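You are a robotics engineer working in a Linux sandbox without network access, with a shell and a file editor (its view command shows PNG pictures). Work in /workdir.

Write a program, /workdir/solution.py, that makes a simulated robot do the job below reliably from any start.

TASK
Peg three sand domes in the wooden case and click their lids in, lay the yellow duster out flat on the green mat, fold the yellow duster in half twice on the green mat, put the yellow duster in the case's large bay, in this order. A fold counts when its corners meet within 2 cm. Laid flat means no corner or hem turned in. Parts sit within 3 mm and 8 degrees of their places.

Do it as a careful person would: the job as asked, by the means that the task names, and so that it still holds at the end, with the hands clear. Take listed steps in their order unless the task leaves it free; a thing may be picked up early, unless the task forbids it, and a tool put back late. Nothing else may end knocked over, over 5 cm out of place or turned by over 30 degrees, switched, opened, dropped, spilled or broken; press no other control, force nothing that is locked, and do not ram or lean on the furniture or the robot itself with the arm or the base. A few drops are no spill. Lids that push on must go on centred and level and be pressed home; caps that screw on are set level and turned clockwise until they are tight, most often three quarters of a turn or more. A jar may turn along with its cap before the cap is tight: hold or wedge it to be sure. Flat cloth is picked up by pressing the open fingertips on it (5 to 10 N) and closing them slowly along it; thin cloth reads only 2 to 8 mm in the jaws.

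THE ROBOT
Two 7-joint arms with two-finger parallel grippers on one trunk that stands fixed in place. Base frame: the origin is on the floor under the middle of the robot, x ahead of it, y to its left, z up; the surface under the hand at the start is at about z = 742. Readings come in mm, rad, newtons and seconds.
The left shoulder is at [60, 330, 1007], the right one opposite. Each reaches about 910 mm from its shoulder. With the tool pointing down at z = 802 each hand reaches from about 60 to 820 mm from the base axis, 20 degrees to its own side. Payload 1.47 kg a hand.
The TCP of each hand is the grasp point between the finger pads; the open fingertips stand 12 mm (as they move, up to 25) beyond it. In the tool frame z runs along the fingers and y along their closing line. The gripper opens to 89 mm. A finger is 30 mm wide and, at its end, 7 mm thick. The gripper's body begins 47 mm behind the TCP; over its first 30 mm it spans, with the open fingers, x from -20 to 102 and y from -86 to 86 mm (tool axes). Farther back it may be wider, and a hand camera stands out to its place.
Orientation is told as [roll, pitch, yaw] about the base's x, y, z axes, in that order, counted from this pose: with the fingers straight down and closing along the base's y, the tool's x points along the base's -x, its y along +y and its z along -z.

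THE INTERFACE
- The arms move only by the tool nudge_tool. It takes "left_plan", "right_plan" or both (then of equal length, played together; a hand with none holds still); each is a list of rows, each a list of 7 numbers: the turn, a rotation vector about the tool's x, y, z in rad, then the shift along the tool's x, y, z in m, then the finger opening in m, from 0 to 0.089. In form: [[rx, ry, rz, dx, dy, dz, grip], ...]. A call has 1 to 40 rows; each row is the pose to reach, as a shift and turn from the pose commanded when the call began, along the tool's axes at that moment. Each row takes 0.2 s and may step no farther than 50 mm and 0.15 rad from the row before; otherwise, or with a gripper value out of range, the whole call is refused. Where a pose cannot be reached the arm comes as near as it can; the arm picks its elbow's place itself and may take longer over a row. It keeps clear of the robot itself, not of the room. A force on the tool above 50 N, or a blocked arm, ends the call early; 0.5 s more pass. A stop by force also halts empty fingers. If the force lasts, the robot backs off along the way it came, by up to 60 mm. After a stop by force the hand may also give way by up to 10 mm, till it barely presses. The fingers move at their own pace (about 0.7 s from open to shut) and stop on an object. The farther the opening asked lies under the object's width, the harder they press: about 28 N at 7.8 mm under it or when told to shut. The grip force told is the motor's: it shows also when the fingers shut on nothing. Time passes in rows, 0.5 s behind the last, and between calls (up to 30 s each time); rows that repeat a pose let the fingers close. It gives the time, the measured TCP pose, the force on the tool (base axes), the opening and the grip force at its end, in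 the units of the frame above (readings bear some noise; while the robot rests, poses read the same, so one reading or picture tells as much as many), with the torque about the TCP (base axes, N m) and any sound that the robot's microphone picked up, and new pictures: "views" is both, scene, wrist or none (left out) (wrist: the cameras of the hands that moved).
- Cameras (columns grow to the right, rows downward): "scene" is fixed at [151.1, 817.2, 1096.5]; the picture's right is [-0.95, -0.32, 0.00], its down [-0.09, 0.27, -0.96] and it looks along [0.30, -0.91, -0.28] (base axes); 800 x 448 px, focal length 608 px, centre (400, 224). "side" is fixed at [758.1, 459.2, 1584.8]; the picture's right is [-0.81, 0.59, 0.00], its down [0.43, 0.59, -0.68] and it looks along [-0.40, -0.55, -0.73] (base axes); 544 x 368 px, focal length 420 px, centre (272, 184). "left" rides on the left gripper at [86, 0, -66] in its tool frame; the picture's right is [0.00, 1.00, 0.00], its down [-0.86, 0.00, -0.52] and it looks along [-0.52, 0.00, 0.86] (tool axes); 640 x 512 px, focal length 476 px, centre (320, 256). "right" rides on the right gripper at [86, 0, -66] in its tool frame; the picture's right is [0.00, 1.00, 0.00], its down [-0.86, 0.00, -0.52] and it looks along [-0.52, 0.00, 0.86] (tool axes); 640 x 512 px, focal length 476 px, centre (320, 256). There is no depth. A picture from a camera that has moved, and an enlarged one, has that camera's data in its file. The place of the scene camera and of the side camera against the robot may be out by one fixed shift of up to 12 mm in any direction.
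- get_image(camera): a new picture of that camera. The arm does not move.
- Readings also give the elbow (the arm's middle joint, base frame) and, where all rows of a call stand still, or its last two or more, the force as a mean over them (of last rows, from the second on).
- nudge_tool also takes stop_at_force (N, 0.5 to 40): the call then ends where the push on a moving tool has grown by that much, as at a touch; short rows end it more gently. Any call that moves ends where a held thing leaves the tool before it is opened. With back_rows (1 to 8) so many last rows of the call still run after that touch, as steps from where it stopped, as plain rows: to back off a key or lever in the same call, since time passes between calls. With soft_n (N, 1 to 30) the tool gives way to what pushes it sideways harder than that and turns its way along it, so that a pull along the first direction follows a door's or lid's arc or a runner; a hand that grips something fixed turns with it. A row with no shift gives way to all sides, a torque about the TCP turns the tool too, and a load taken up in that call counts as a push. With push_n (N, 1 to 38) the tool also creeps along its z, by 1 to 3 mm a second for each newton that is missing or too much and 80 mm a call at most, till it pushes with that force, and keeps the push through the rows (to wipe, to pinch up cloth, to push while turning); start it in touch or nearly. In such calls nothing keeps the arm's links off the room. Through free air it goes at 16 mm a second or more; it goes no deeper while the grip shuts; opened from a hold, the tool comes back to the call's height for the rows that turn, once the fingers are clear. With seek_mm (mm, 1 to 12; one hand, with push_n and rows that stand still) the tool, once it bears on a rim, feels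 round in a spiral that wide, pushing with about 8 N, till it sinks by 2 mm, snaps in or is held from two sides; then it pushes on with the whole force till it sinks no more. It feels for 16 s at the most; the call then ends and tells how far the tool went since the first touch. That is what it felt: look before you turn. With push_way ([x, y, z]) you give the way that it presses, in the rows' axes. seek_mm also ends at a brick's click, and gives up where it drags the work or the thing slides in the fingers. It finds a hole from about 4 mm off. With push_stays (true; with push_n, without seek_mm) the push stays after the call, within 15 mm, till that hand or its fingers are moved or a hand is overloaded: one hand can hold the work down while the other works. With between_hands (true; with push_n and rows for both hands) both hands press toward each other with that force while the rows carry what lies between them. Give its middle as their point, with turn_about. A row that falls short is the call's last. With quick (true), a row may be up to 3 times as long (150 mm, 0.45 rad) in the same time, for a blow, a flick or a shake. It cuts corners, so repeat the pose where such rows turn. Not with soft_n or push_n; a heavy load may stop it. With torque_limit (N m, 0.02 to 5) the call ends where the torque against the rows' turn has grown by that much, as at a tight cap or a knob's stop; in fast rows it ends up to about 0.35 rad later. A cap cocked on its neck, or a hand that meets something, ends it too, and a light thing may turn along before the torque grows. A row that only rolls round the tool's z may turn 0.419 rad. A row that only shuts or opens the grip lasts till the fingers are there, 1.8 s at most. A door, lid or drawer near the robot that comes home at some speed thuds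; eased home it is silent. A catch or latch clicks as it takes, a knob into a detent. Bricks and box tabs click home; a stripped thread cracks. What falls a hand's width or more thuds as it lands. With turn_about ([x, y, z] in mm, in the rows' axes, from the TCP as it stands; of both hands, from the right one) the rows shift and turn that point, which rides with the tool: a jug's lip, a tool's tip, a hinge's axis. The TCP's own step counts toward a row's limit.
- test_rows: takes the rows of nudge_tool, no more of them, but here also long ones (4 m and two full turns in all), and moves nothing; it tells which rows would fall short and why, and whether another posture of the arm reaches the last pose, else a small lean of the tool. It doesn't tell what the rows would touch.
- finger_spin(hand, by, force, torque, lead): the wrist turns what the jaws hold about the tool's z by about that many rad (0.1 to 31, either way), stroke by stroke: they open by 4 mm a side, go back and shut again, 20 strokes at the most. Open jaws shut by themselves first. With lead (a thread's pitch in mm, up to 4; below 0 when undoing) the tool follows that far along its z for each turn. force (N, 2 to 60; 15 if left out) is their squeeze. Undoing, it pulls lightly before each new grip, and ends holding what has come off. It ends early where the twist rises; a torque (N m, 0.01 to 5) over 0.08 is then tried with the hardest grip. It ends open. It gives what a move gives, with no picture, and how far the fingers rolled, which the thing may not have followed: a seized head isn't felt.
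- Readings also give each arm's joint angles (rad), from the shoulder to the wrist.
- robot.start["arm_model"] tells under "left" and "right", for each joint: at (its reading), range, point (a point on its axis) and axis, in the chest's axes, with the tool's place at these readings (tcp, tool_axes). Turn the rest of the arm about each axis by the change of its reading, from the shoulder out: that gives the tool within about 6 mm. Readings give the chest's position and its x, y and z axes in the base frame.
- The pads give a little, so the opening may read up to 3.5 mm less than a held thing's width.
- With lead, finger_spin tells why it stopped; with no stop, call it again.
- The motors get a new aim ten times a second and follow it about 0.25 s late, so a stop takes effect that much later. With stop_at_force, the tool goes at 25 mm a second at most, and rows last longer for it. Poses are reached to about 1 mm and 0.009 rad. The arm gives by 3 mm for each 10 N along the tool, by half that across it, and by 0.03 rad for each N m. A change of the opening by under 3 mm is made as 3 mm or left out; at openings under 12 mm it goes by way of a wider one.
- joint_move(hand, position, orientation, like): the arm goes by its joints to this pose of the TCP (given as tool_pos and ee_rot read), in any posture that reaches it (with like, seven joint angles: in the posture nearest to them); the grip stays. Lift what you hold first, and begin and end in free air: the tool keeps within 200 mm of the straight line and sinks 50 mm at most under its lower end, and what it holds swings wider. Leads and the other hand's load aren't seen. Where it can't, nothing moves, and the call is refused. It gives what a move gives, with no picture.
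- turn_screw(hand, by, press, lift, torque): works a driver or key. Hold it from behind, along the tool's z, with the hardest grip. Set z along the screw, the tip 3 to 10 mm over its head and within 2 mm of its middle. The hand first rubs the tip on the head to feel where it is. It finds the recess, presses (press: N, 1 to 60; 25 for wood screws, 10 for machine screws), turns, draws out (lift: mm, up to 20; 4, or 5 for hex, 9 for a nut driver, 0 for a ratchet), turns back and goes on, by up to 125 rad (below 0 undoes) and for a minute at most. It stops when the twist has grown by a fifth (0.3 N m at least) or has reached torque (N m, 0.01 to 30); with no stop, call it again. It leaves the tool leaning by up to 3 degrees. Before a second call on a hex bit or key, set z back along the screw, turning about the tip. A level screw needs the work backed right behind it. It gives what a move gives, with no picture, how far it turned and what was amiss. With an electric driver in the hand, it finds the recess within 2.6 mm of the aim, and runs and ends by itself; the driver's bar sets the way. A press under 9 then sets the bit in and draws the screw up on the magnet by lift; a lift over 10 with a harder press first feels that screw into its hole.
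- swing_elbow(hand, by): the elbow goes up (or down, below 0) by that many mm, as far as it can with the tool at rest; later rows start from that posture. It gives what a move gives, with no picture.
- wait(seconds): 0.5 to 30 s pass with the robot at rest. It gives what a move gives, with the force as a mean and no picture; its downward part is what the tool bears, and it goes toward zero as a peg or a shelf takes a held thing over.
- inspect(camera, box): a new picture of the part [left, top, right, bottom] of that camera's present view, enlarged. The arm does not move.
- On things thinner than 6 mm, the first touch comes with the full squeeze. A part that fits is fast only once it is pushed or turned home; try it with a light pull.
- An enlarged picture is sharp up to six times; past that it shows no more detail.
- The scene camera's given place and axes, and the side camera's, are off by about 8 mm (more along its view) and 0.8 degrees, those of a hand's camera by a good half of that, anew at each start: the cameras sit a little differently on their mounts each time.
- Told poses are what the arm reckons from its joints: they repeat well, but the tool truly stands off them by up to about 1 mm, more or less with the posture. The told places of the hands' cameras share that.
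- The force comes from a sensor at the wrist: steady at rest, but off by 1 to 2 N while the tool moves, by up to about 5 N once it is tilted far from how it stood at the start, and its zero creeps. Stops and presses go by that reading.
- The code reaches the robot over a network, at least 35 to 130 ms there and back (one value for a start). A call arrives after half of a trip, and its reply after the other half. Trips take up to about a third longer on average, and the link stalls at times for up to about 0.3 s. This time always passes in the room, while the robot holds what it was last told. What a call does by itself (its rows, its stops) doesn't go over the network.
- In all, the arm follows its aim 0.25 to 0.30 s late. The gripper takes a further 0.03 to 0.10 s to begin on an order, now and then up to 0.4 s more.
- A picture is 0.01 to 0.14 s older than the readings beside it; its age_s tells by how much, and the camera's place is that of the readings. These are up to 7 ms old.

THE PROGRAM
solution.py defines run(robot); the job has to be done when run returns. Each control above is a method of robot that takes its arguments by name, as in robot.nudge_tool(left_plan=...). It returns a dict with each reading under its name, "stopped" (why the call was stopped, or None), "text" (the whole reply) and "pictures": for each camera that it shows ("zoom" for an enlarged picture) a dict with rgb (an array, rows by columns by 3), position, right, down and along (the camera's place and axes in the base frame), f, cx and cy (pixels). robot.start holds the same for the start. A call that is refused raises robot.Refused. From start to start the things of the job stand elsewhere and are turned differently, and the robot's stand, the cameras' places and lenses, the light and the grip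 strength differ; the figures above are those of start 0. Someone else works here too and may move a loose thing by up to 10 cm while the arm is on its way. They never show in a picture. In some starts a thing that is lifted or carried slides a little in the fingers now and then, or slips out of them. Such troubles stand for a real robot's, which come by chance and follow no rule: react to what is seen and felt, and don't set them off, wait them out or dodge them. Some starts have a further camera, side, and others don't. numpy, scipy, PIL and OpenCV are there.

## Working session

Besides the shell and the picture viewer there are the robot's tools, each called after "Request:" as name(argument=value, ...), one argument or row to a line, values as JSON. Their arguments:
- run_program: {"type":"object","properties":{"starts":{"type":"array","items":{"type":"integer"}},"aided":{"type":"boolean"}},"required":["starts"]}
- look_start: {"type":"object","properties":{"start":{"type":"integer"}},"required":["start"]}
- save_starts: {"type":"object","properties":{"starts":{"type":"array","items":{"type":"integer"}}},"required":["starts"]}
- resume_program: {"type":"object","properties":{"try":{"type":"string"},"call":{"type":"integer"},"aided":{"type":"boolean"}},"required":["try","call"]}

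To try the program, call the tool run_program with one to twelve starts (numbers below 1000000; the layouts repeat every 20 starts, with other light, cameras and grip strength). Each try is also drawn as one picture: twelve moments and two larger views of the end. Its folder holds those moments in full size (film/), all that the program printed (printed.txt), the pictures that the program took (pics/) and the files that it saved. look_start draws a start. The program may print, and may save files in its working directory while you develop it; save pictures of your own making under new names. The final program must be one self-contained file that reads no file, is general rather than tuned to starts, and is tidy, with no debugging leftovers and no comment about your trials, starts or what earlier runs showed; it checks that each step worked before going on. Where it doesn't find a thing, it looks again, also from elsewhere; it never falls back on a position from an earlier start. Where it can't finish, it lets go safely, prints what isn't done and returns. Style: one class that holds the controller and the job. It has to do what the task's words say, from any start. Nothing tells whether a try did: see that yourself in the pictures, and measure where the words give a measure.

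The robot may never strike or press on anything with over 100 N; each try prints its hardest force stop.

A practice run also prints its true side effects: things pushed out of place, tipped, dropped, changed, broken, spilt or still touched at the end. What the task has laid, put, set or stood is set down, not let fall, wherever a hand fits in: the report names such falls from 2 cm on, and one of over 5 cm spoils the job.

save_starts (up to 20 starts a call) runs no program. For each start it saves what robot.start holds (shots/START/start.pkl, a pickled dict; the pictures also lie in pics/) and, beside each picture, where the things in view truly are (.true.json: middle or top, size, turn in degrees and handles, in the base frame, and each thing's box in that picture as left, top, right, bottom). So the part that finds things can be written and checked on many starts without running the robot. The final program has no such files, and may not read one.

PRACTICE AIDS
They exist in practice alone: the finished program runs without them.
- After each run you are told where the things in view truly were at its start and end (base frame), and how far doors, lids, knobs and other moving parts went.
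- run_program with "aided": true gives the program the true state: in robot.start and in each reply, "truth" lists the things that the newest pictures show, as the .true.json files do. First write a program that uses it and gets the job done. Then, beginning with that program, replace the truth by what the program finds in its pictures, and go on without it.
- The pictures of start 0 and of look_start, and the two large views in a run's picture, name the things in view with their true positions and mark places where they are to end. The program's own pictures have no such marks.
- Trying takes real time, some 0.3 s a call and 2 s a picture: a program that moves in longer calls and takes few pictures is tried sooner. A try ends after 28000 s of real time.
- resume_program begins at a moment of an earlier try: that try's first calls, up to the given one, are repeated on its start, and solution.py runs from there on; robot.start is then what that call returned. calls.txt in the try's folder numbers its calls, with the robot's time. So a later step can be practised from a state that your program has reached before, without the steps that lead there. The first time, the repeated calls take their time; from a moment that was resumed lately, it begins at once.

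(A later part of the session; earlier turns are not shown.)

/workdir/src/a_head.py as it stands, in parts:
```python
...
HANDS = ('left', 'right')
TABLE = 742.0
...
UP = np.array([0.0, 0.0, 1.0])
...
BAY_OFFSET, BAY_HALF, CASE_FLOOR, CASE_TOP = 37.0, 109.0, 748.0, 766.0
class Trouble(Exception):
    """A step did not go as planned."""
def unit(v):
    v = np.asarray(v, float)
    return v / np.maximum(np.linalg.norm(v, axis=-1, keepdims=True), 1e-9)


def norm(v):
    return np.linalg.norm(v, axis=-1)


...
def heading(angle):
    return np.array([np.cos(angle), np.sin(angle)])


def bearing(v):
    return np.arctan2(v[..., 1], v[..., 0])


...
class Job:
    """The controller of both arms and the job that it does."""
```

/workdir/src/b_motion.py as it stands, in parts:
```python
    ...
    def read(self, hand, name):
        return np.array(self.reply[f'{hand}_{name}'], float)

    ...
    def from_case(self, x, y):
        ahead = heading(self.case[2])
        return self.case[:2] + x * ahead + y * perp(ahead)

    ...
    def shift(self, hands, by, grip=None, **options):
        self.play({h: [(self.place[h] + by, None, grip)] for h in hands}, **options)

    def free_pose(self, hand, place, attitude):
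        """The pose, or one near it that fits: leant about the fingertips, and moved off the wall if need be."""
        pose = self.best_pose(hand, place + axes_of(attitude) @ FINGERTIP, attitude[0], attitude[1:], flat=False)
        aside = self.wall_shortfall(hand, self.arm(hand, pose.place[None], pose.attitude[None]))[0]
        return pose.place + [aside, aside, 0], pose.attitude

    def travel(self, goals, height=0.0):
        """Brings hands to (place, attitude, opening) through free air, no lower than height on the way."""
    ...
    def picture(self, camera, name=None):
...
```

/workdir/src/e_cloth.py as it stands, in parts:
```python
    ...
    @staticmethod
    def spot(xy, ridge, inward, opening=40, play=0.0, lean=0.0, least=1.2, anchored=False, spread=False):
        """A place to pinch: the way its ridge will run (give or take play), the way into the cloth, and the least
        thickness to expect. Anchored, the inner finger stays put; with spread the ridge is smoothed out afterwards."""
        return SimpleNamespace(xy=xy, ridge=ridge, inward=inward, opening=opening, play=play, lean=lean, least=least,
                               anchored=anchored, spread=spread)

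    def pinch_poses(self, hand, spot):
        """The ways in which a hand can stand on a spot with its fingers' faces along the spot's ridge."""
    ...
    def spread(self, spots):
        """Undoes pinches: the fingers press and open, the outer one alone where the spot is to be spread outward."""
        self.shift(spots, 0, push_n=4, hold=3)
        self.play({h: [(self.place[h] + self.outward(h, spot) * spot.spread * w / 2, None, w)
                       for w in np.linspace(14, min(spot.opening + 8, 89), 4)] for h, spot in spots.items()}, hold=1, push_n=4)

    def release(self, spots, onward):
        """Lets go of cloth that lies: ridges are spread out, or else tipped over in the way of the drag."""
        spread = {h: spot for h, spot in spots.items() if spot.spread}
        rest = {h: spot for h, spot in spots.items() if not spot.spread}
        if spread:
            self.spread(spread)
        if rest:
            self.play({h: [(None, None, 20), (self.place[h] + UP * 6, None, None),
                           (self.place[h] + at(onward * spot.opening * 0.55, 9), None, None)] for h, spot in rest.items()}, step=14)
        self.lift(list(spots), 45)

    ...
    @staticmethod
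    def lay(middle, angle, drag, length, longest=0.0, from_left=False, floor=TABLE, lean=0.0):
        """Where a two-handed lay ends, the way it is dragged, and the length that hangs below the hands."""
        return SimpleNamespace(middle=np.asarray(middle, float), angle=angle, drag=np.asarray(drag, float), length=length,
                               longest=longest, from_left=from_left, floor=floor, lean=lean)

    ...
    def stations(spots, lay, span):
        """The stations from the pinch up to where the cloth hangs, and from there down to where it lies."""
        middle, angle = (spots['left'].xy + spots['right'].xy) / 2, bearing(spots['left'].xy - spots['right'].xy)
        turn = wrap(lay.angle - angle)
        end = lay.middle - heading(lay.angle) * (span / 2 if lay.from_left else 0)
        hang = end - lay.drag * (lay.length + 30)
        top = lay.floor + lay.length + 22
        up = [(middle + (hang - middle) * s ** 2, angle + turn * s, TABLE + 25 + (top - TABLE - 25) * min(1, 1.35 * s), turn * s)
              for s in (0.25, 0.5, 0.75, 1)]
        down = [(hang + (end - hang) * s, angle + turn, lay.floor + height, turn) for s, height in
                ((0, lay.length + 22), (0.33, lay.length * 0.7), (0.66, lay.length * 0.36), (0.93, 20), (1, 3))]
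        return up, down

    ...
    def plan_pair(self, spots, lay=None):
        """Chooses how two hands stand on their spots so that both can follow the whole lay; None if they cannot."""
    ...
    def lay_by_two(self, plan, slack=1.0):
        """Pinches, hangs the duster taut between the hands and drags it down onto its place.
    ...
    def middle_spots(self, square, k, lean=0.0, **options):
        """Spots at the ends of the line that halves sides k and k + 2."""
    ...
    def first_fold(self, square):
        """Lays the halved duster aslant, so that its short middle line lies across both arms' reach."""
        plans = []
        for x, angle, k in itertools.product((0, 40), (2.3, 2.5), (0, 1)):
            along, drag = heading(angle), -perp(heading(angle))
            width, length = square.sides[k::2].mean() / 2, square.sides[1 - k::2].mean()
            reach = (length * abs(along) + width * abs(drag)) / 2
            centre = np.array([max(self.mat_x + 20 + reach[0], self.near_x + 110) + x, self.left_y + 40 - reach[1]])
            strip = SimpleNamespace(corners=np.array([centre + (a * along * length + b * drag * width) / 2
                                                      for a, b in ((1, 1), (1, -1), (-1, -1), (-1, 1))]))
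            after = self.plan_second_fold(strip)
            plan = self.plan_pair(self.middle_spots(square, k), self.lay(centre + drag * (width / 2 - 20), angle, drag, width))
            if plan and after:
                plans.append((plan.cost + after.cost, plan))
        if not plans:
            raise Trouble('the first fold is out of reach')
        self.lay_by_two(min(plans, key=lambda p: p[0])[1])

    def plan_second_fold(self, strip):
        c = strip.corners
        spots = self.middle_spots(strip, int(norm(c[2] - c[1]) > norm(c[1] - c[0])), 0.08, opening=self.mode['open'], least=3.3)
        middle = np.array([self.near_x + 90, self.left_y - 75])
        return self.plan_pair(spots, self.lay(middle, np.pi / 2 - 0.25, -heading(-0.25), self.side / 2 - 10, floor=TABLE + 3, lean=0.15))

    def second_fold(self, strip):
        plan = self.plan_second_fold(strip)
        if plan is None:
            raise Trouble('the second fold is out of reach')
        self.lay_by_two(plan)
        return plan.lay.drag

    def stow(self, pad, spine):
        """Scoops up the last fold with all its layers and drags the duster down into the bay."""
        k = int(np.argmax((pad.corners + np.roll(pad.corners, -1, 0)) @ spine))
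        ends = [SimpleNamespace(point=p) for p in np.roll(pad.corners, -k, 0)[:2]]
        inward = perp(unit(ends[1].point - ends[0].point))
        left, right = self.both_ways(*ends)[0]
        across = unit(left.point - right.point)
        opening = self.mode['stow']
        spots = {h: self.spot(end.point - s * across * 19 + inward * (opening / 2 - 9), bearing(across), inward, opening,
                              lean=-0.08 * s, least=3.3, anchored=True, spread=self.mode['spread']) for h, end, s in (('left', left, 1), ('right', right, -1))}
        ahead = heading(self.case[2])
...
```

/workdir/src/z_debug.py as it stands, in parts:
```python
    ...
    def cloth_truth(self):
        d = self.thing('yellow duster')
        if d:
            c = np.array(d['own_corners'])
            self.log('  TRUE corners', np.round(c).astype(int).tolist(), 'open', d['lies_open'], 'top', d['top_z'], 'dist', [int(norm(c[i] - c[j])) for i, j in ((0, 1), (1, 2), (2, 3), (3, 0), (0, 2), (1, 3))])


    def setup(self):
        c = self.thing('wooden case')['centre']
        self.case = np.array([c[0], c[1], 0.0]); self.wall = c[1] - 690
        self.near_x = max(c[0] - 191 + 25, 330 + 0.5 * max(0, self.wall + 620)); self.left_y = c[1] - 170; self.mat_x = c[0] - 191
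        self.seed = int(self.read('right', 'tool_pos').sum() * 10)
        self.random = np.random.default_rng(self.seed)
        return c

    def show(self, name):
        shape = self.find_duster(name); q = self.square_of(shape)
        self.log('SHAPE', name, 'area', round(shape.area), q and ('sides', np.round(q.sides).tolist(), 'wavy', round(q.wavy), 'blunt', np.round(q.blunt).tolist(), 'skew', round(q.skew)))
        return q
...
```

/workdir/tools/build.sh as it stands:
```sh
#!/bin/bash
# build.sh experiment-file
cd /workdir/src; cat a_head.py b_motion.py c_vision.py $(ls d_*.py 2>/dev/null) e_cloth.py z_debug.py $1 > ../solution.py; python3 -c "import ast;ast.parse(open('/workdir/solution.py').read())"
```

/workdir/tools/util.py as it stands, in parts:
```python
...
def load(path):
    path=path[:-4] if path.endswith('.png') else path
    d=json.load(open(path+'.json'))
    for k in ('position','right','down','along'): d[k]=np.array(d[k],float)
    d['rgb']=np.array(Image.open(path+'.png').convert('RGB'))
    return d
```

```bash
cd /workdir; python3 - <<'EOF'
import re
s=open('src/e_cloth.py').read()
s=s.replace("""    def spot(xy, ridge, inward, opening=40, play=0.0, lean=0.0, least=1.2, anchored=False, spread=False):""","""    def spot(xy, ridge, inward, opening=40, play=0.0, lean=0.0, least=1.2, anchored=False, spread=False, stand=False):""")
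s=s.replace("""anchored=anchored, spread=spread)

    def pinch_poses""","""anchored=anchored, spread=spread, stand=stand)

    def pinch_poses""")
s=s.replace("""        rest = {h: spot for h, spot in spots.items() if not spot.spread}
        if spread:
            self.spread(spread)
""","""        rest = {h: spot for h, spot in spots.items() if not spot.spread and not spot.stand}
        stand = [h for h, spot in spots.items() if spot.stand]
        if spread:
            self.spread(spread)
        if stand:
            self.shift(stand, UP * 2, grip=16, hold=2)
""")
s=s.replace("""itertools.product((0, 40), (2.3, 2.5), (0, 1))""","""itertools.product((0, 40), (2.3, 2.5, 2.8), (0, 1))""")
a=s.index("    def plan_second_fold")
s=s[:a]+'''    def plan_second_fold(self, strip):
        c = strip.corners
        spots = self.middle_spots(strip, int(norm(c[2] - c[1]) > norm(c[1] - c[0])), 0.15, least=3.0, stand=True)
        middle = np.array([self.near_x + 90, self.left_y - 75])
        return self.plan_pair(spots, self.lay(middle, np.pi / 2 - 0.25, -heading(-0.25), self.side / 2 - 10, floor=TABLE + 3, lean=0.15))

    def second_fold(self, strip):
        plan = self.plan_second_fold(strip)
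        if plan is None:
            raise Trouble('the second fold is out of reach')
        return self.lay_by_two(plan), plan.lay.drag

    def stow(self, ends, drag):
        """Takes the ridges that the last fold left standing, and drags the duster down into the bay."""
        across = unit(ends[0] - ends[1])
        spots = {h: self.spot(end, bearing(across), -drag, self.mode['stow'], lean=-0.15 * s, least=3.0, anchored=True)
                 for h, end, s in zip(HANDS, ends, (1, -1))}
        plan = self.plan_pair(spots, self.lay(self.from_case(BAY_OFFSET + 72, 0), self.case[2] + np.pi / 2, heading(self.case[2]),
                                              self.side / 2 - 25, floor=CASE_FLOOR + 3, lean=0.12, clear=60))
        if plan is None:
            raise Trouble('the bay is out of reach')
        self.lay_by_two(plan)
'''
s=s.replace("from_left=False, floor=TABLE, lean=0.0):","from_left=False, floor=TABLE, lean=0.0, clear=0.0):")
s=s.replace("longest=longest, from_left=from_left, floor=floor, lean=lean)","longest=longest, from_left=from_left, floor=floor, lean=lean, clear=clear)")
s=s.replace("top = lay.floor + lay.length + 22\n","top = lay.floor + lay.length + 22 + lay.clear\n")
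open('src/e_cloth.py','w').write(s)
EOF
cat > src/x_fold.py <<'EOF'

    def cloth_test(self):
        self.setup()
        self.mode = dict(film=False, stow=30)
        strip = self.show('fold1')
        ends, drag = self.second_fold(strip)
        for h in HANDS: self.picture(h, 'released')
        self.cloth_truth()
        self.show('fold2')
        across = unit(ends[0] - ends[1])
        spots = {h: self.spot(end, bearing(across), -drag, 30, lean=-0.15 * s, least=3.0) for h, end, s in zip(HANDS, ends, (1, -1))}
        plan = self.plan_pair(spots)
        self.travel({h: (*self.free_pose(h, p.place + UP * 45, p.attitude), 30) for h, p in plan.poses.items()}, 850)
        for h in HANDS: self.picture(h, 'again')
        self.picture('scene', 'again')


def run(robot):
    import traceback, io, contextlib
    job = Job(robot)
    with open('log.txt', 'w') as f, contextlib.redirect_stdout(f):
        try:
            job.cloth_test()
        except Exception:
            print(traceback.format_exc())
    print('real %.0f' % (time.time() - job.t0))
EOF
tools/build.sh x_fold.py; cat tools/mock.py tools/seq.py tools/montage.py tools/util.py
```

```text
import sys,pickle,copy,time; sys.path[:0]=['/workdir','/workdir/tools']
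from solution import *
class Mock:
    class Refused(Exception): pass
    def __init__(s,k):
        s.start=pickle.load(open(f'/workdir/shots/{k}/start.pkl','rb')); s.start['truth']=json.load(open(f'/workdir/shots/{k}/pics/000_scene.true.json'))['things']
        s.r=copy.copy(s.start); s.job=None; s.worst=0; s.gap=1e9
        s.P={h:np.array(s.r[h+'_tool_pos']) for h in HANDS}; s.R={h:Rotation.from_euler('xyz',s.r[h+'_ee_rot']).as_matrix()@DOWN for h in HANDS}
    def out(s):
        s.r=copy.copy(s.r)
        for h in HANDS:
            s.r[h+'_tool_pos']=s.P[h].round(1).tolist(); s.r[h+'_ee_rot']=Rotation.from_matrix(s.R[h]@DOWN).as_euler('xyz').tolist()
        s.r['text']=''; s.r['right_elbow']=[0,0,0]; return s.r
    def nudge_tool(s,left_plan=None,right_plan=None,**kw):
        tr={}
        for h,pl in zip(HANDS,(left_plan,right_plan)):
            if pl is None: continue
            pl=np.array(pl); assert 1<=len(pl)<=40
            k=3 if kw.get('quick') else 1
            assert norm(np.diff(np.r_[[[0,0,0]],pl[:,3:6]],axis=0)).max()<=0.05*k
            Rs=Rotation.from_rotvec(np.r_[[[0,0,0]],pl[:,:3]]); assert (Rs[:-1].inv()*Rs[1:]).magnitude().max()<=0.15*k
            assert 0<=pl[:,6].min() and pl[:,6].max()<=0.089
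            Ps=s.P[h]+pl[:,3:6]@s.R[h].T*1000; Ms=s.R[h]@Rs[1:].as_matrix()
            y=s.job.attitude[h][0]; os=[]
            for M in Ms: os.append(attitude_of(M,y)); y=os[-1][0]
            m=s.job.misfit(h,Ps,np.array(os))
            if m.max()>12:
                i=m.argmax(); a=s.job.arm(h,Ps[i:i+1],np.array(os[i:i+1])); print('   MISFIT',h,round(m.max()),Ps[i].round(),os[i].round(2),'span',a.span.round(),'bend',a.bend.round(2),'roll',a.roll.round(2),'wall',s.job.wall_shortfall(h,a).round(),kw)
            tr[h]=[SimpleNamespace(place=p,attitude=o) for p,o in zip(Ps,os)]
            s.P[h],s.R[h]=Ps[-1],Ms[-1]; g=pl[-1,6]*1000
            s.r[h+'_width']=max(g,4); s.r[h+'_finger_force']=20 if g<1.6 else 0
        n=len(next(iter(tr.values())))
        for h in HANDS: tr.setdefault(h,[SimpleNamespace(place=s.P[h],attitude=s.job.attitude[h])]*n)
        g=[s.job.arms_gap(a,b) for a,b in zip(tr['left'],tr['right'])]
        if min(g)<-5: i=int(np.argmin(g)); print('   GAP',round(min(g)),tr['left'][i].place.round(),tr['right'][i].place.round(),kw)
        s.r['t']+=0.2*n+0.5
        return s.out()
    def joint_move(s,hand,position,orientation,like):
        s.P[hand]=np.array(position); s.R[hand]=Rotation.from_euler('xyz',orientation).as_matrix()@DOWN; s.r[hand+'_joint angles']=like; return s.out()
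    def get_image(s,camera):
        if camera=='scene': return s.start
        R=s.R[camera]; p=dict(position=s.P[camera]+R@CAMERA,right=R[:,1],down=R@[-.856,0,-.517],along=R@[-.517,0,.856],f=476,cx=320,cy=256)
        im=np.full((512,640,3),(70,110,90),np.uint8); poly=s.polys.pop(0) if len(s.polys)>1 else s.polys[0]
        cv2.fillPoly(im,[(project(p,np.c_[poly,np.full(len(poly),744)])*8).astype(np.int32)],(200,160,45),cv2.LINE_AA,3); p['rgb']=im
        return {'pictures':{camera:p}}
def rect(c,a,l,w): return np.array([c+heading(a)*i*l/2+perp(heading(a))*k*w/2 for i,k in((1,1),(-1,1),(-1,-1),(1,-1))])
if __name__=='__main__':
  import os; os.chdir('/workdir/tmp')
  for k in map(int,sys.argv[1:]):
    m=Mock(k); j=Job(m); m.job=j; j.say=lambda *a:None; j.keep=lambda *a:None; j.cloth_truth=lambda:None
    c=j.thing('wooden case')['centre']; j.mock=1; x0=max(c[0]-166,330+0.5*max(0,c[1]-70)); yl=c[1]-170; d=np.array(j.thing('yellow duster')['centre'][:2]); o=np.array([x0,yl])
    dr=-perp(heading(2.45))
    m.polys=[d+np.array([[-130,0],[-30,-60],[90,-50],[130,10],[0,60]]), o+np.array([[80,-70],[40,-180],[290,-390],[150,-100]]),
      o+np.array([[5,10],[5,-400],[100,-380],[270,-170]]), *[o+np.array([[320,-20],[300,0],[0,0],[0,-320],[290,-320],[320,-290]])]*2, rect(o+[160,-160],0,320,320),
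      rect(o+[130,-130],2.4,320,160), rect(o+[60,-75]+heading(-.25)*75,-.25,160,160)]
    print('=====',k,c); t=time.time(); j.cloth_test(); print('cpu',time.time()-t)
import sys,glob,json,re; sys.path[:0]=['/workdir','/workdir/tools']
from solution import *; from util import load; from montage import montage
def ortho(pic,centre,S,size):
    n=int(size*S); k=(np.arange(n)-n/2)/S
    g=np.stack(np.meshgrid(centre[1]-k, centre[0]-k),-1)
    P=np.dstack([g[...,1],g[...,0],np.full(g.shape[:2],744.)]); uv=project(pic,P).astype(np.float32)
    to=lambda p:(int(n/2+S*(centre[1]-p[1])),int(n/2+S*(centre[0]-p[0])))
    return cv2.remap(pic['rgb'],uv[...,0],uv[...,1],cv2.INTER_LINEAR),to
def rounds(d):
    L=[json.loads(l) for l in open(d+'/track.txt')]; out=[]
    for f in sorted(glob.glob(d+'/p*_right.png')):
        j=json.load(open(f[:-3]+'json')); out.append(dict(f=f,t=j.get('t'),truth=[x for x in j.get('truth') or [] if x['name']=='yellow duster'],pin=[],tag=''))
    k=-1
    for l in open(d+'/log.txt'):
        w=l.split()
        if len(w)<2: continue
        if w[1]=='PIC' or (out[0]['t'] is None and w[1] in('ROUND','look')): k+=1
        if w[1]=='ROUND': out[k]['tag']=w[3]
        if w[1]=='DO': out[k]['tag']+='>'+' '.join(w[2:])[:18]
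        if w[1] in('press','shut') and k>=0:
            for m in re.finditer(r'([lr]) (\[[^\]]*\]) o(\[[^\]]*\]) F(\[[^\]]*\]) w([0-9.]+) ff([0-9.]+)',l):
                if w[1]=='press': out[k]['pin'].append(dict(h=m[1],p=np.array(eval(m[2])),o=np.array(eval(m[3])),g=float(m[5]),w=0))
                else: [q for q in out[k]['pin'] if q['h']==m[1]][-1]['w']=float(m[5])
    return out
def draw(r,px,size=480):
    pic=load(r['f']); m=Job.duster_mask(Job.__new__(Job),pic)
    if m is None: c=on_plane(pic,np.array([320,256.]),744)
    else:
        q=on_plane(pic,np.argwhere(m)[::20,::-1],744); c=(q.min(0)+q.max(0))/2
    im,to=ortho(pic,c,px/size,size)
    for t in r['truth']:
        for i,p in enumerate(t['own_corners']):
            cv2.circle(im,to(p),2,(0,0,255),-1); cv2.putText(im,'ABCD'[i],(to(p)[0]+3,to(p)[1]-3),0,0.45,(255,255,255),1)
    for e in r['pin']:
        R=axes_of(e['o']); tip=e['p']+R@FINGERTIP
        for s in(1,-1): cv2.line(im,*[to(tip+R[:,0]*a+R[:,1]*s*(e['g']/2+3)) for a in(15,-15)],(255,0,0),2)
        cv2.putText(im,'%.1f'%e['w'],(to(tip)[0]-10,to(tip)[1]+28),0,0.4,(255,120,120),1)
    return Image.fromarray(im)
if __name__=='__main__':
  n=int(sys.argv[1]); ims=[];labs=[]
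  for d in sys.argv[2:]:
    d,_,sl=d.partition(':'); R=rounds(d)
    if sl: R=R[slice(*[int(x) if x else None for x in sl.split(':')])]
    for i in range(-(-len(R)//n)*n):
        if i<len(R):
            r=R[i]; ims.append(draw(r,min(1900//n,480))); labs.append('%s %s %s %s'%(d.split('start')[1],r['f'].split('/')[-1][:3],r['tag'],[t['lies_open'] for t in r['truth']]))
        else: ims.append(Image.new('RGB',ims[-1].size)); labs.append('')
  montage(ims,'/workdir/tmp/a.png',n,ims[0].size[0],labs)
import sys
from PIL import Image, ImageDraw
def montage(files, out, cols=4, w=400, labels=None):
    ims=[Image.open(f).convert('RGB') if isinstance(f,str) else f for f in files]
    ims=[im.resize((w,int(im.height*w/im.width)),Image.LANCZOS) for im in ims]
    h=max(i.height for i in ims)
    rows=(len(ims)+cols-1)//cols
    M=Image.new('RGB',(cols*w,rows*h))
    d=ImageDraw.Draw(M)
    for k,im in enumerate(ims):
        M.paste(im,((k%cols)*w,(k//cols)*h))
        lab=labels[k] if labels else (files[k] if isinstance(files[k],str) else str(k))
        d.text(((k%cols)*w+3,(k//cols)*h+3),lab[-40:],fill=(255,0,255))
    M.save(out)
if __name__=='__main__':
    montage(sys.argv[4:],sys.argv[1],int(sys.argv[2]),int(sys.argv[3]))
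import json, numpy as np, cv2
from PIL import Image
def load(path):
    path=path[:-4] if path.endswith('.png') else path
    d=json.load(open(path+'.json'))
    for k in ('position','right','down','along'): d[k]=np.array(d[k],float)
    d['rgb']=np.array(Image.open(path+'.png').convert('RGB'))
    return d
```

Request:
resume_program(
  try="011_start10",
  call=46,
  aided=true,
)

```text
start 10: the program ran to its end; ended at 146 s after 29 calls; force stops 0; side effects: none; picture: runs/015_start10/film.png
truly, at the start (base frame, mm): collared sand dome middle [356.0, 420.0, 765.0], turned -86.0 degrees; collared sand dome middle [420.0, 390.0, 768.0], turned -152.0 degrees; collared sand dome middle [495.0, 363.0, 768.0], turned -95.0 degrees; cast lid middle [519.0, 317.0, 756.0], turned 47.0 degrees; cast lid middle [393.0, 318.0, 756.0], turned 170.0 degrees; cast lid middle [458.0, 290.0, 756.0], turned 87.0 degrees; yellow duster middle [649.0, -226.0, 763.0], its own corners [[624.0, -245.0, 743.0], [529.0, -251.0, 743.0], [751.0, -256.0, 787.0], [768.0, -246.0, 743.0]], 26% lying open; green mat top [691.0, 110.0, 742.0], turned -90.0 degrees; case's large bay top [527.0, 150.0, 748.0], turned -90.0 degrees; dome board middle [425.0, 344.0, 746.0], turned -95.0 degrees; wooden case middle [490.0, 150.0, 754.0], turned -90.0 degrees
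truly, at the end (base frame, mm): collared sand dome middle [356.0, 420.0, 765.0], turned -86.0 degrees; collared sand dome middle [420.0, 390.0, 768.0], turned -152.0 degrees; collared sand dome middle [495.0, 363.0, 768.0], turned -95.0 degrees; cast lid middle [519.0, 317.0, 756.0], turned 47.0 degrees; cast lid middle [393.0, 318.0, 756.0], turned 170.0 degrees; cast lid middle [458.0, 290.0, 756.0], turned 87.0 degrees; yellow duster middle [520.0, -105.0, 747.0], its own corners [[585.0, -192.0, 747.0], [546.0, -195.0, 743.0], [564.0, -209.0, 752.0], [564.0, -203.0, 746.0]], 27% lying open; green mat top [691.0, 110.0, 742.0], turned -90.0 degrees; case's large bay top [530.0, 160.0, 748.0], turned -92.0 degrees; wooden case middle [493.0, 161.0, 754.0], turned -92.0 degrees; dome board middle [425.0, 344.0, 746.0], turned -95.0 degrees
real 248
```

```bash
cd /workdir; cut -c1-330 runs/015_start10/log.txt; ls runs/015_start10; python3 tools/montage.py tmp/a.png 3 640 runs/015_start10/p0*.png
```

```text
 104.4 PIC p01_fold1_right
 104.4   TRUE corners [[370, -83, 743], [372, -86, 747], [632, -290, 749], [632, -282, 744]] open 0.51 top 755.0 dist [5, 330, 9, 329, 333, 325]
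 104.4 SHAPE fold1 area 54324 ('sides', [340.0, 161.0, 338.0, 161.0], 'wavy', 5, 'blunt', [8.0, 2.0, 2.0, 1.0], 'skew', 1)
 104.4 plan cost 0.71 gap 55
 110.2 press l [588.4, -78.9, 769.3] o[-2.23, -0.09, -0.12] F[-1.2, 1.7, 8.6] w40.7 ff1.0 | r [508.4, -182.5, 769.8] o[-5.37, 0.1, 0.12] F[-1.0, -2.0, 8.1] w40.3 ff0.8
 113.8 shut l [587.6, -78.7, 770.4] o[-2.23, -0.09, -0.12] F[-0.5, -0.9, 2.3] w4.0 ff27.8 | r [506.6, -182.4, 771.4] o[-5.37, 0.09, 0.11] F[0.2, -0.3, 0.3] w2.5 ff26.0
 114.9 lifted l [587.0, -78.5, 793.9] o[-2.23, -0.09, -0.12] F[0.5, -0.3, 0.2] w4.0 ff27.8 | r [506.5, -183.0, 796.1] o[-5.37, 0.09, 0.11] F[0.4, 0.0, 0.1] w2.5 ff25.8
 114.9 MISS ['right']
 123.0 press r [510.4, -179.1, 769.4] o[-5.37, 0.1, 0.12] F[-0.5, -1.2, 7.7] w46.1 ff1.8
 127.2 shut r [508.7, -179.7, 771.6] o[-5.37, 0.09, 0.12] F[0.6, -0.1, 0.8] w4.0 ff28.3
 128.3 lifted r [508.5, -179.6, 796.2] o[-5.37, 0.09, 0.12] F[0.6, -0.3, -0.3] w4.0 ff28.1
 130.8 up l [653.1, -64.6, 944.7] o[-1.82, 0.05, -0.2] F[0.6, 0.0, 0.2] w4.0 ff28.5 | r [624.0, -188.4, 943.5] o[-4.95, 0.03, 0.14] F[0.2, -0.4, -0.1] w4.0 ff28.2
 134.6 laid l [481.2, -22.7, 777.8] o[-1.81, -0.03, -0.15] F[0.1, 0.6, 3.9] w4.3 ff28.0 | r [451.5, -145.3, 777.2] o[-4.96, 0.04, 0.15] F[0.9, -1.1, 3.4] w4.0 ff28.0
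 137.1 PIC p03_released_right
 137.1   TRUE corners [[585, -192, 747], [546, -195, 743], [564, -209, 752], [564, -203, 746]] open 0.27 top 765.0 dist [39, 24, 8, 23, 27, 19]
 141.2 PIC p04_fold2_right
 141.2   TRUE corners [[585, -192, 747], [546, -195, 743], [564, -209, 752], [564, -203, 746]] open 0.27 top 765.0 dist [39, 24, 8, 23, 27, 19]
 141.2 SHAPE fold2 area 27749 ('sides', [182.0, 166.0, 168.0, 154.0], 'wavy', 8, 'blunt', [3.0, 10.0, 5.0, 0.0], 'skew', 0)
 144.9 PIC p06_again_right
calls.txt
film
film.png
log.txt
p01_fold1_right.json
p01_fold1_right.png
p02_released_left.json
p02_released_left.png
p03_released_right.json
p03_released_right.png
p04_fold2_right.json
p04_fold2_right.png
p05_again_left.json
p05_again_left.png
p06_again_right.json
p06_again_right.png
p07_again_scene.json
p07_again_scene.png
pics
printed.txt
solution.py
track.txt
```

View /workdir/tmp/a.png

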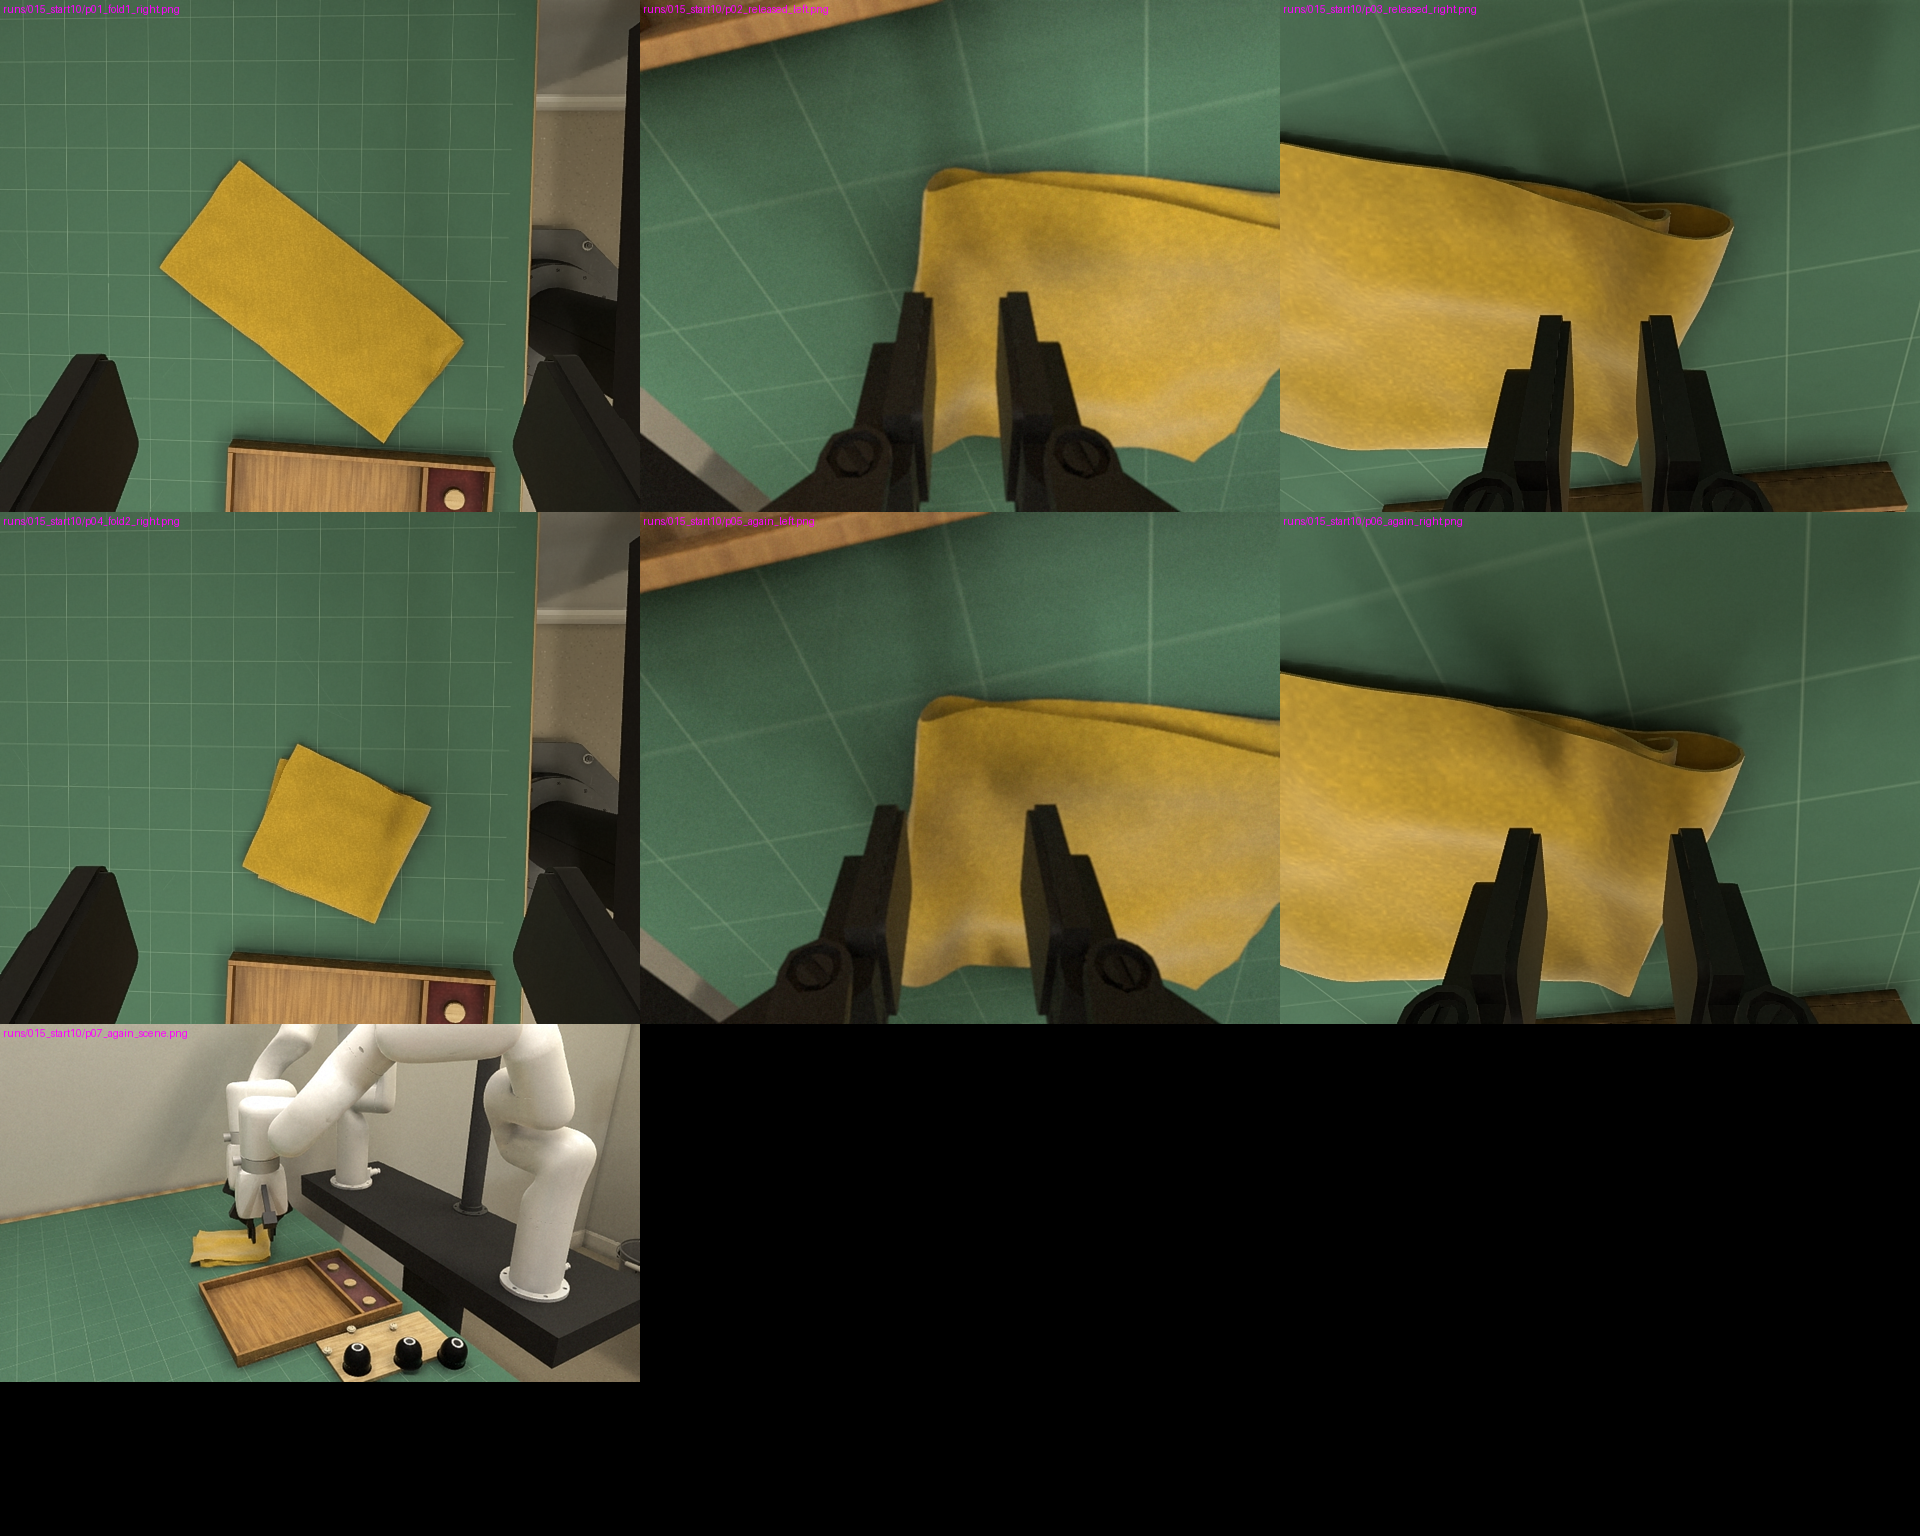

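```bash
cd /workdir; ls runs/002_start2 runs/002_start17 runs/005_start0 runs/002_start2/pics | head -120; python3 - <<'EOF'
import json,pickle
for k in range(20):
    T=json.load(open(f'shots/{k}/pics/000_scene.true.json'))['things']
    s=pickle.load(open(f'shots/{k}/start.pkl','rb'))
    if k==2: 
        for t in T: print(t)
    g=lambda n:[t for t in T if t['name']==n]
    print(k,'case',g('wooden case')[0]['centre'],'board',[(t['centre'],t.get('turn_deg',t.get('turn'))) for t in g('dome board')],'mat',[t.get('top') or t.get('centre') for t in g('green mat')], list(s['pictures']))
EOF
```

```text
runs/002_start17:
calls.txt
dome0.json
dome0.png
dome0_z.json
dome0_z.png
dome1.json
dome1.png
dome1_z.json
dome1_z.png
dome2.json
dome2.png
dome2_z.json
dome2_z.png
film
film.png
lid0.json
lid0.png
lid0_z.json
lid0_z.png
lid1.json
lid1.png
lid1_z.json
lid1_z.png
lid2.json
lid2.png
lid2_z.json
lid2_z.png
peg.json
peg.png
peg_z.json
peg_z.png
pegs.json
pegs.png
pegs_z.json
pegs_z.png
pics
printed.txt
solution.py

runs/002_start2:
calls.txt
dome0.json
dome0.png
dome0_z.json
dome0_z.png
dome1.json
dome1.png
dome1_z.json
dome1_z.png
dome2.json
dome2.png
dome2_z.json
dome2_z.png
film
film.png
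lid0.json
lid0.png
lid0_z.json
lid0_z.png
lid1.json
lid1.png
lid1_z.json
lid1_z.png
lid2.json
lid2.png
lid2_z.json
lid2_z.png
peg.json
peg.png
peg_z.json
peg_z.png
pegs.json
pegs.png
pegs_z.json
pegs_z.png
pics
printed.txt
solution.py

runs/002_start2/pics:
000_left.json
000_left.png
000_right.json
000_right.png
000_scene.json
000_scene.png
000_side.json
000_side.png
002_left.json
002_left.png
003_zoom.json
003_zoom.png
005_left.json
005_left.png
006_zoom.json
006_zoom.png
009_left.json
009_left.png
010_zoom.json
010_zoom.png
012_left.json
012_left.png
013_zoom.json
013_zoom.png
015_left.json
015_left.png
016_zoom.json
016_zoom.png
019_left.json
019_left.png
020_zoom.json
020_zoom.png
022_left.json
022_left.png
023_zoom.json
023_zoom.png
026_left.json
026_left.png
027_zoom.json
0 case [390.0, 50.0, 754.0] board [([372.0, 242.0, 746.0], None)] mat [[591.0, 10.0, 742.0]] ['scene', 'right', 'left', 'side']
1 case [390.0, 50.0, 754.0] board [([350.0, 250.0, 746.0], None)] mat [[591.0, 10.0, 742.0]] ['scene', 'right', 'left', 'side']
{'name': 'collared sand dome', 'centre': [260.0, 416.0, 765.0], 'size': [41.0, 41.0, 36.0], 'yaw': 168.0, 'tilt': 16, 'foot_top_z': [740.0, 790.0], 'box': [524, 359, 551, 385]}
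{'name': 'collared sand dome', 'centre': [332.0, 307.0, 768.0], 'size': [41.0, 41.0, 36.0], 'yaw': 1.0, 'tilt': 0, 'foot_top_z': [750.0, 786.0], 'box': [462, 329, 485, 355]}
{'name': 'collared sand dome', 'centre': [414.0, 415.0, 766.0], 'size': [41.0, 41.0, 36.0], 'yaw': -168.0, 'tilt': 19, 'foot_top_z': [741.0, 791.0], 'box': [456, 397, 483, 424]}
{'name': 'cast lid', 'centre': [261.0, 273.0, 748.0], 'size': [14.0, 14.0, 13.0], 'yaw': 48.0, 'tilt': 129, 'foot_top_z': [737.0, 759.0], 'box': [489, 313, 496, 320]}
{'name': 'cast lid', 'centre': [337.0, 418.0, 748.0], 'size': [14.0, 14.0, 13.0], 'yaw': -129.0, 'tilt': 0, 'foot_top_z': [742.0, 755.0], 'box': [502, 391, 510, 399]}
{'name': 'cast lid', 'centre': [398.0, 358.0, 756.0], 'size': [14.0, 14.0, 13.0], 'yaw': 4.0, 'tilt': 0, 'foot_top_z': [750.0, 763.0], 'box': [456, 376, 464, 385]}
{'name': 'yellow duster', 'centre': [512.0, -210.0, 762.0], 'corners': [[388.0, -242.0, 765.0], [613.0, -278.0, 751.0], [666.0, -176.0, 745.0], [464.0, -147.0, 758.0]], 'top_z': 804.0, 'own_corners': [[482.0, -251.0, 743.0], [385.0, -237.0, 751.0], [594.0, -178.0, 758.0], [651.0, -201.0, 743.0]], 'lies_open': 0.25, 'box': [235, 174, 336, 242]}
{'name': 'green mat', 'top': [591.0, 110.0, 742.0], 'size': [1240.0, 785.0], 'yaw': -90.0}
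{'name': "case's large bay", 'top': [427.0, 150.0, 748.0], 'size': [218.0, 218.0], 'yaw': -90.0}
{'name': 'wooden case', 'centre': [390.0, 150.0, 754.0], 'size': [230.0, 304.0, 24.0], 'yaw': -90.0, 'tilt': 0, 'foot_top_z': [742.0, 766.0], 'box': [319, 232, 500, 377]}
{'name': 'dome board', 'centre': [355.0, 350.0, 746.0], 'size': [110.0, 200.0, 8.0], 'yaw': -90.0, 'tilt': 0, 'foot_top_z': [742.0, 750.0], 'box': [416, 324, 530, 421]}
2 case [390.0, 150.0, 754.0] board [([355.0, 350.0, 746.0], None)] mat [[591.0, 110.0, 742.0]] ['scene', 'right', 'left', 'side']
3 case [390.0, 150.0, 754.0] board [([376.0, 345.0, 746.0], None)] mat [[592.0, 110.0, 742.0]] ['scene', 'right', 'left', 'side']
4 case [390.0, 50.0, 754.0] board [([355.0, 250.0, 746.0], None)] mat [[591.0, 10.0, 742.0]] ['scene', 'right', 'left', 'side']
5 case [490.0, 150.0, 754.0] board [([432.0, 392.0, 746.0], None)] mat [[691.0, 110.0, 742.0]] ['scene', 'right', 'left', 'side']
6 case [440.0, 0.0, 754.0] board [([404.0, 201.0, 746.0], None)] mat [[642.0, -40.0, 742.0]] ['scene', 'right', 'left', 'side']
7 case [440.0, 100.0, 754.0] board [([437.0, 313.0, 746.0], None)] mat [[641.0, 60.0, 742.0]] ['scene', 'right', 'left', 'side']
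8 case [490.0, 150.0, 754.0] board [([459.0, 377.0, 746.0], None)] mat [[691.0, 110.0, 742.0]] ['scene', 'right', 'left', 'side']
9 case [390.0, 150.0, 754.0] board [([355.0, 350.0, 746.0], None)] mat [[591.0, 110.0, 742.0]] ['scene', 'right', 'left', 'side']
10 case [490.0, 150.0, 754.0] board [([425.0, 344.0, 746.0], None)] mat [[691.0, 110.0, 742.0]] ['scene', 'right', 'left', 'side']
11 case [540.0, 200.0, 754.0] board [([546.0, 417.0, 746.0], None)] mat [[741.0, 160.0, 742.0]] ['scene', 'right', 'left', 'side']
12 case [390.0, 150.0, 754.0] board [([334.0, 349.0, 746.0], None)] mat [[592.0, 110.0, 742.0]] ['scene', 'right', 'left', 'side']
13 case [490.0, 50.0, 754.0] board [([455.0, 250.0, 746.0], None)] mat [[691.0, 10.0, 742.0]] ['scene', 'right', 'left', 'side']
14 case [440.0, 200.0, 754.0] board [([411.0, 412.0, 746.0], None)] mat [[642.0, 160.0, 742.0]] ['scene', 'right', 'left', 'side']
15 case [540.0, 200.0, 754.0] board [([505.0, 400.0, 746.0], None)] mat [[741.0, 160.0, 742.0]] ['scene', 'right', 'left', 'side']
16 case [490.0, 150.0, 754.0] board [([459.0, 356.0, 746.0], None)] mat [[691.0, 110.0, 742.0]] ['scene', 'right', 'left', 'side']
17 case [490.0, 50.0, 754.0] board [([455.0, 250.0, 746.0], None)] mat [[691.0, 10.0, 742.0]] ['scene', 'right', 'left', 'side']
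18 case [540.0, 200.0, 754.0] board [([508.0, 406.0, 746.0], None)] mat [[741.0, 160.0, 742.0]] ['scene', 'right', 'left', 'side']
19 case [390.0, 50.0, 754.0] board [([321.0, 254.0, 746.0], None)] mat [[591.0, 10.0, 742.0]] ['scene', 'right', 'left', 'side']
```

```bash
cd /workdir; python3 tools/montage.py tmp/a.png 4 480 runs/002_start2/{lid0_z,lid1_z,lid2_z,dome0_z,lid0,dome0,pegs,peg_z}.png runs/002_start17/{lid0_z,lid1_z,lid2_z,dome0_z,lid0,lid1,lid2,dome1_z}.png; cat runs/002_start2/lid0_z.json; echo; cat runs/002_start2/lid0.json | cut -c1-400; cat exp4.py | head -120
```

```text
{"position": [156.3, 273.3, 919.6], "right": [-0.002, 1.0, -0.0004], "down": [0.8556, 0.0019, 0.5176], "along": [0.5176, 0.0008, -0.8556], "f": 2844.6, "cx": 329.0, "cy": 247.0, "age_s": 0.022}
{"position": [156.1, 273.1, 919.4], "right": [-0.0022, 1.0, 0.0003], "down": [0.8552, 0.0016, 0.5182], "along": [0.5182, 0.0015, -0.8552], "f": 475.6, "cx": 320.0, "cy": 256.0, "age_s": 0.023}
def run(robot):
    b = Base(robot); b.verbose=False
    T = b.truth
    case = np.array(b.thing('wooden case')['centre'])
    domes = [t for t in T if t['name'].endswith('dome')]
    lids = [t for t in T if t['name'].endswith('lid')]
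    L='left'
    def look(h, P, name, yaw, pitch, dist=170, half=50):
        # pitch: 0 looks straight down, positive looks outward along the heading
        o = np.array([yaw, *((pitch-CAMTILT)*head(yaw))])
        R = orient(o)
        p = np.array(P) - R@np.array([-np.sin(CAMTILT),0,np.cos(CAMTILT)])*dist - R@CAM
        b.move(h, p, o, quick=True, hold=1); b.say(h,name)
        pic = b.snap(h,name)
        if half:
            u,v = project(pic,P); k = half*pic['f']/dist
            z = robot.inspect(camera=h, box=[int(u-k*1.25),int(v-k),int(u+k*1.25),int(v+k)])
            b.save(z['pictures']['zoom'], 'z%02d_%s'%(b.n,name))
    if case[1]==0:      # elbow policy
        h='right'; log=[]
        def rec(tag):
            log.append(dict(tag=tag,q=b.last[h+'_joint angles'],p=b.last[h+'_tool_pos'],rot=b.last[h+'_ee_rot'],t=b.last['t'],el=b.last[h+'_elbow'])); print(log[-1], b.notes())
        b.move(L,[400,400,1100],quick=True)
        rec('start')
        b.last=robot.joint_move(hand=h,position=[450,-300,1000],orientation=[0,0,np.pi],like=[0.08,-0.1,0,2,0,1.2,0]); b.o[h][0]=-np.pi; b.sync(h); rec('jm')
        for p,o in (([450,-100,1000],None),([350,-100,1150],None),([350,-450,1150],None),([350,-450,850],None),([650,-450,850],None),([650,-150,850],None),([450,-300,1000],None),([450,-300,1000],[-np.pi+1,0,0]),([450,-300,1000],[-np.pi,0,0.5]),([450,-300,1000],[-np.pi,0,-0.5]),([450,-300,1000],[-np.pi,0,0])):
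            b.move(h,p,o); rec('rows')
        b.last=robot.swing_elbow(hand=h,by=100); b.sync(h); rec('swing')
        b.last=robot.joint_move(hand=h,position=[450,-300,1000],orientation=[0,0,np.pi],like=[-1.0,-0.3,1.0,2,0,1.2,0]); b.sync(h); rec('jm')
        b.move(h,hold=5); rec('hold')
        for p,o in (([450,-100,1000],None),([350,-100,1150],None),([350,-450,1150],None),([350,-450,850],None),([650,-450,850],None),([650,-150,850],None),([450,-300,1000],None)):
            b.move(h,p,o,quick=True); rec('quick')
        json.dump(log,open('log.json','w'))
        print(robot.test_rows(right_plan=[[0,0,0,-0.5,0,0,0.05]])['text'])
        return
    if case[0]==440:    # side views
        d=domes[2]['centre']; l=lids[1]['centre']
        yaw=b.best_yaw(L,d,-np.pi/2,2*np.pi)
        look(L,np.array(d),'dome_side',yaw,1.25,dist=260,half=30)
        yaw=b.best_yaw(L,d,np.pi,2*np.pi)
        b.by(L,[0,0,150],quick=True)
        look(L,np.array(l),'lid_side',yaw,1.2,dist=240,half=20)
        look(L,case+[-112,0,0],'peg_side',yaw,1.0,dist=260,half=40)
        return
    # peg a dome, then a lid
    yaw=b.best_yaw(L,domes[0]['centre'],np.pi/2)
    d=np.array(domes[0]['centre']); peg=np.array([case[0]-112,case[1]+PEGY,0])
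    b.move(L,d+[0,0,90],[yaw,0,0],56,quick=True); b.snap(L,'overdome')
    b.move(L,[d[0],d[1],750+10+23],step=30); b.snap(L,'atdome')
    b.move(L,g=28,hold=1); b.say(L,'grip')
    b.by(L,[0,0,60]); b.say(L,'lift'); b.snap(L,'lifted')
    b.move(L,[peg[0],peg[1],750+33+40]); b.snap(L,'overpeg')
    b.move(L,[peg[0],peg[1],750+33+12])
    for k in range(9):
        b.by(L,[0,0,-2],hold=2); b.say(L,'down')
        if b.last['left_wrist_force'][2]>25: break
    b.snap(L,'pegged'); print([t for t in b.truth if t['name'].endswith('dome')])
    b.move(L,g=50); b.by(L,[0,0,60]); b.snap(L,'released')
    dome=[t for t in b.truth if t['name'].endswith('dome')][0]; print(dome)
    l=lids[0]; c=np.array(l['centre']); z0=l['foot_top_z'][0]
    yaw=b.best_yaw(L,c,0)
    b.move(L,[c[0],c[1],z0+80],[yaw,0,0],30); b.snap(L,'overlid')
    b.move(L,[c[0],c[1],z0+24.7+5.5],step=20); b.snap(L,'atlid')
    b.move(L,g=8,hold=1); b.say(L,'grip lid')
    b.by(L,[0,0,70]); b.say(L,'lift'); pic=b.snap(L,'lidlifted')
    u,v=project(pic,b.pos(L)+[0,0,-24])
    z = robot.inspect(camera=L, box=[int(u-80),int(v-64),int(u+80),int(v+64)]); b.save(z['pictures']['zoom'], 'z_heldlid')
    c=np.array(dome['centre']); top=dome['foot_top_z'][1]
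    b.move(L,[c[0],c[1],top+24.7+5.5+6]); b.snap(L,'overcollar')
    for k in range(12):
        b.by(L,[0,0,-1.5],hold=2); b.say(L,'down')
        if b.last['left_wrist_force'][2]>20: break
    b.snap(L,'lidin'); print([t for t in b.truth if t['name'].endswith('lid')])
    b.move(L,g=30); b.by(L,[0,0,30]); b.snap(L,'lidfree'); print([t for t in b.truth if t['name'].endswith('lid')])
    b.move(L,g=0); b.move(L,[c[0],c[1],top+25+9])
    for k in range(10):
        b.by(L,[0,0,-1.5],hold=2); b.say(L,'press')
        if b.last['left_wrist_force'][2]>25: break
    b.by(L,[0,0,40],g=40); b.snap(L,'lidpressed'); print([t for t in b.truth if t['name'].endswith(('lid','dome'))])
PEGY=0
```

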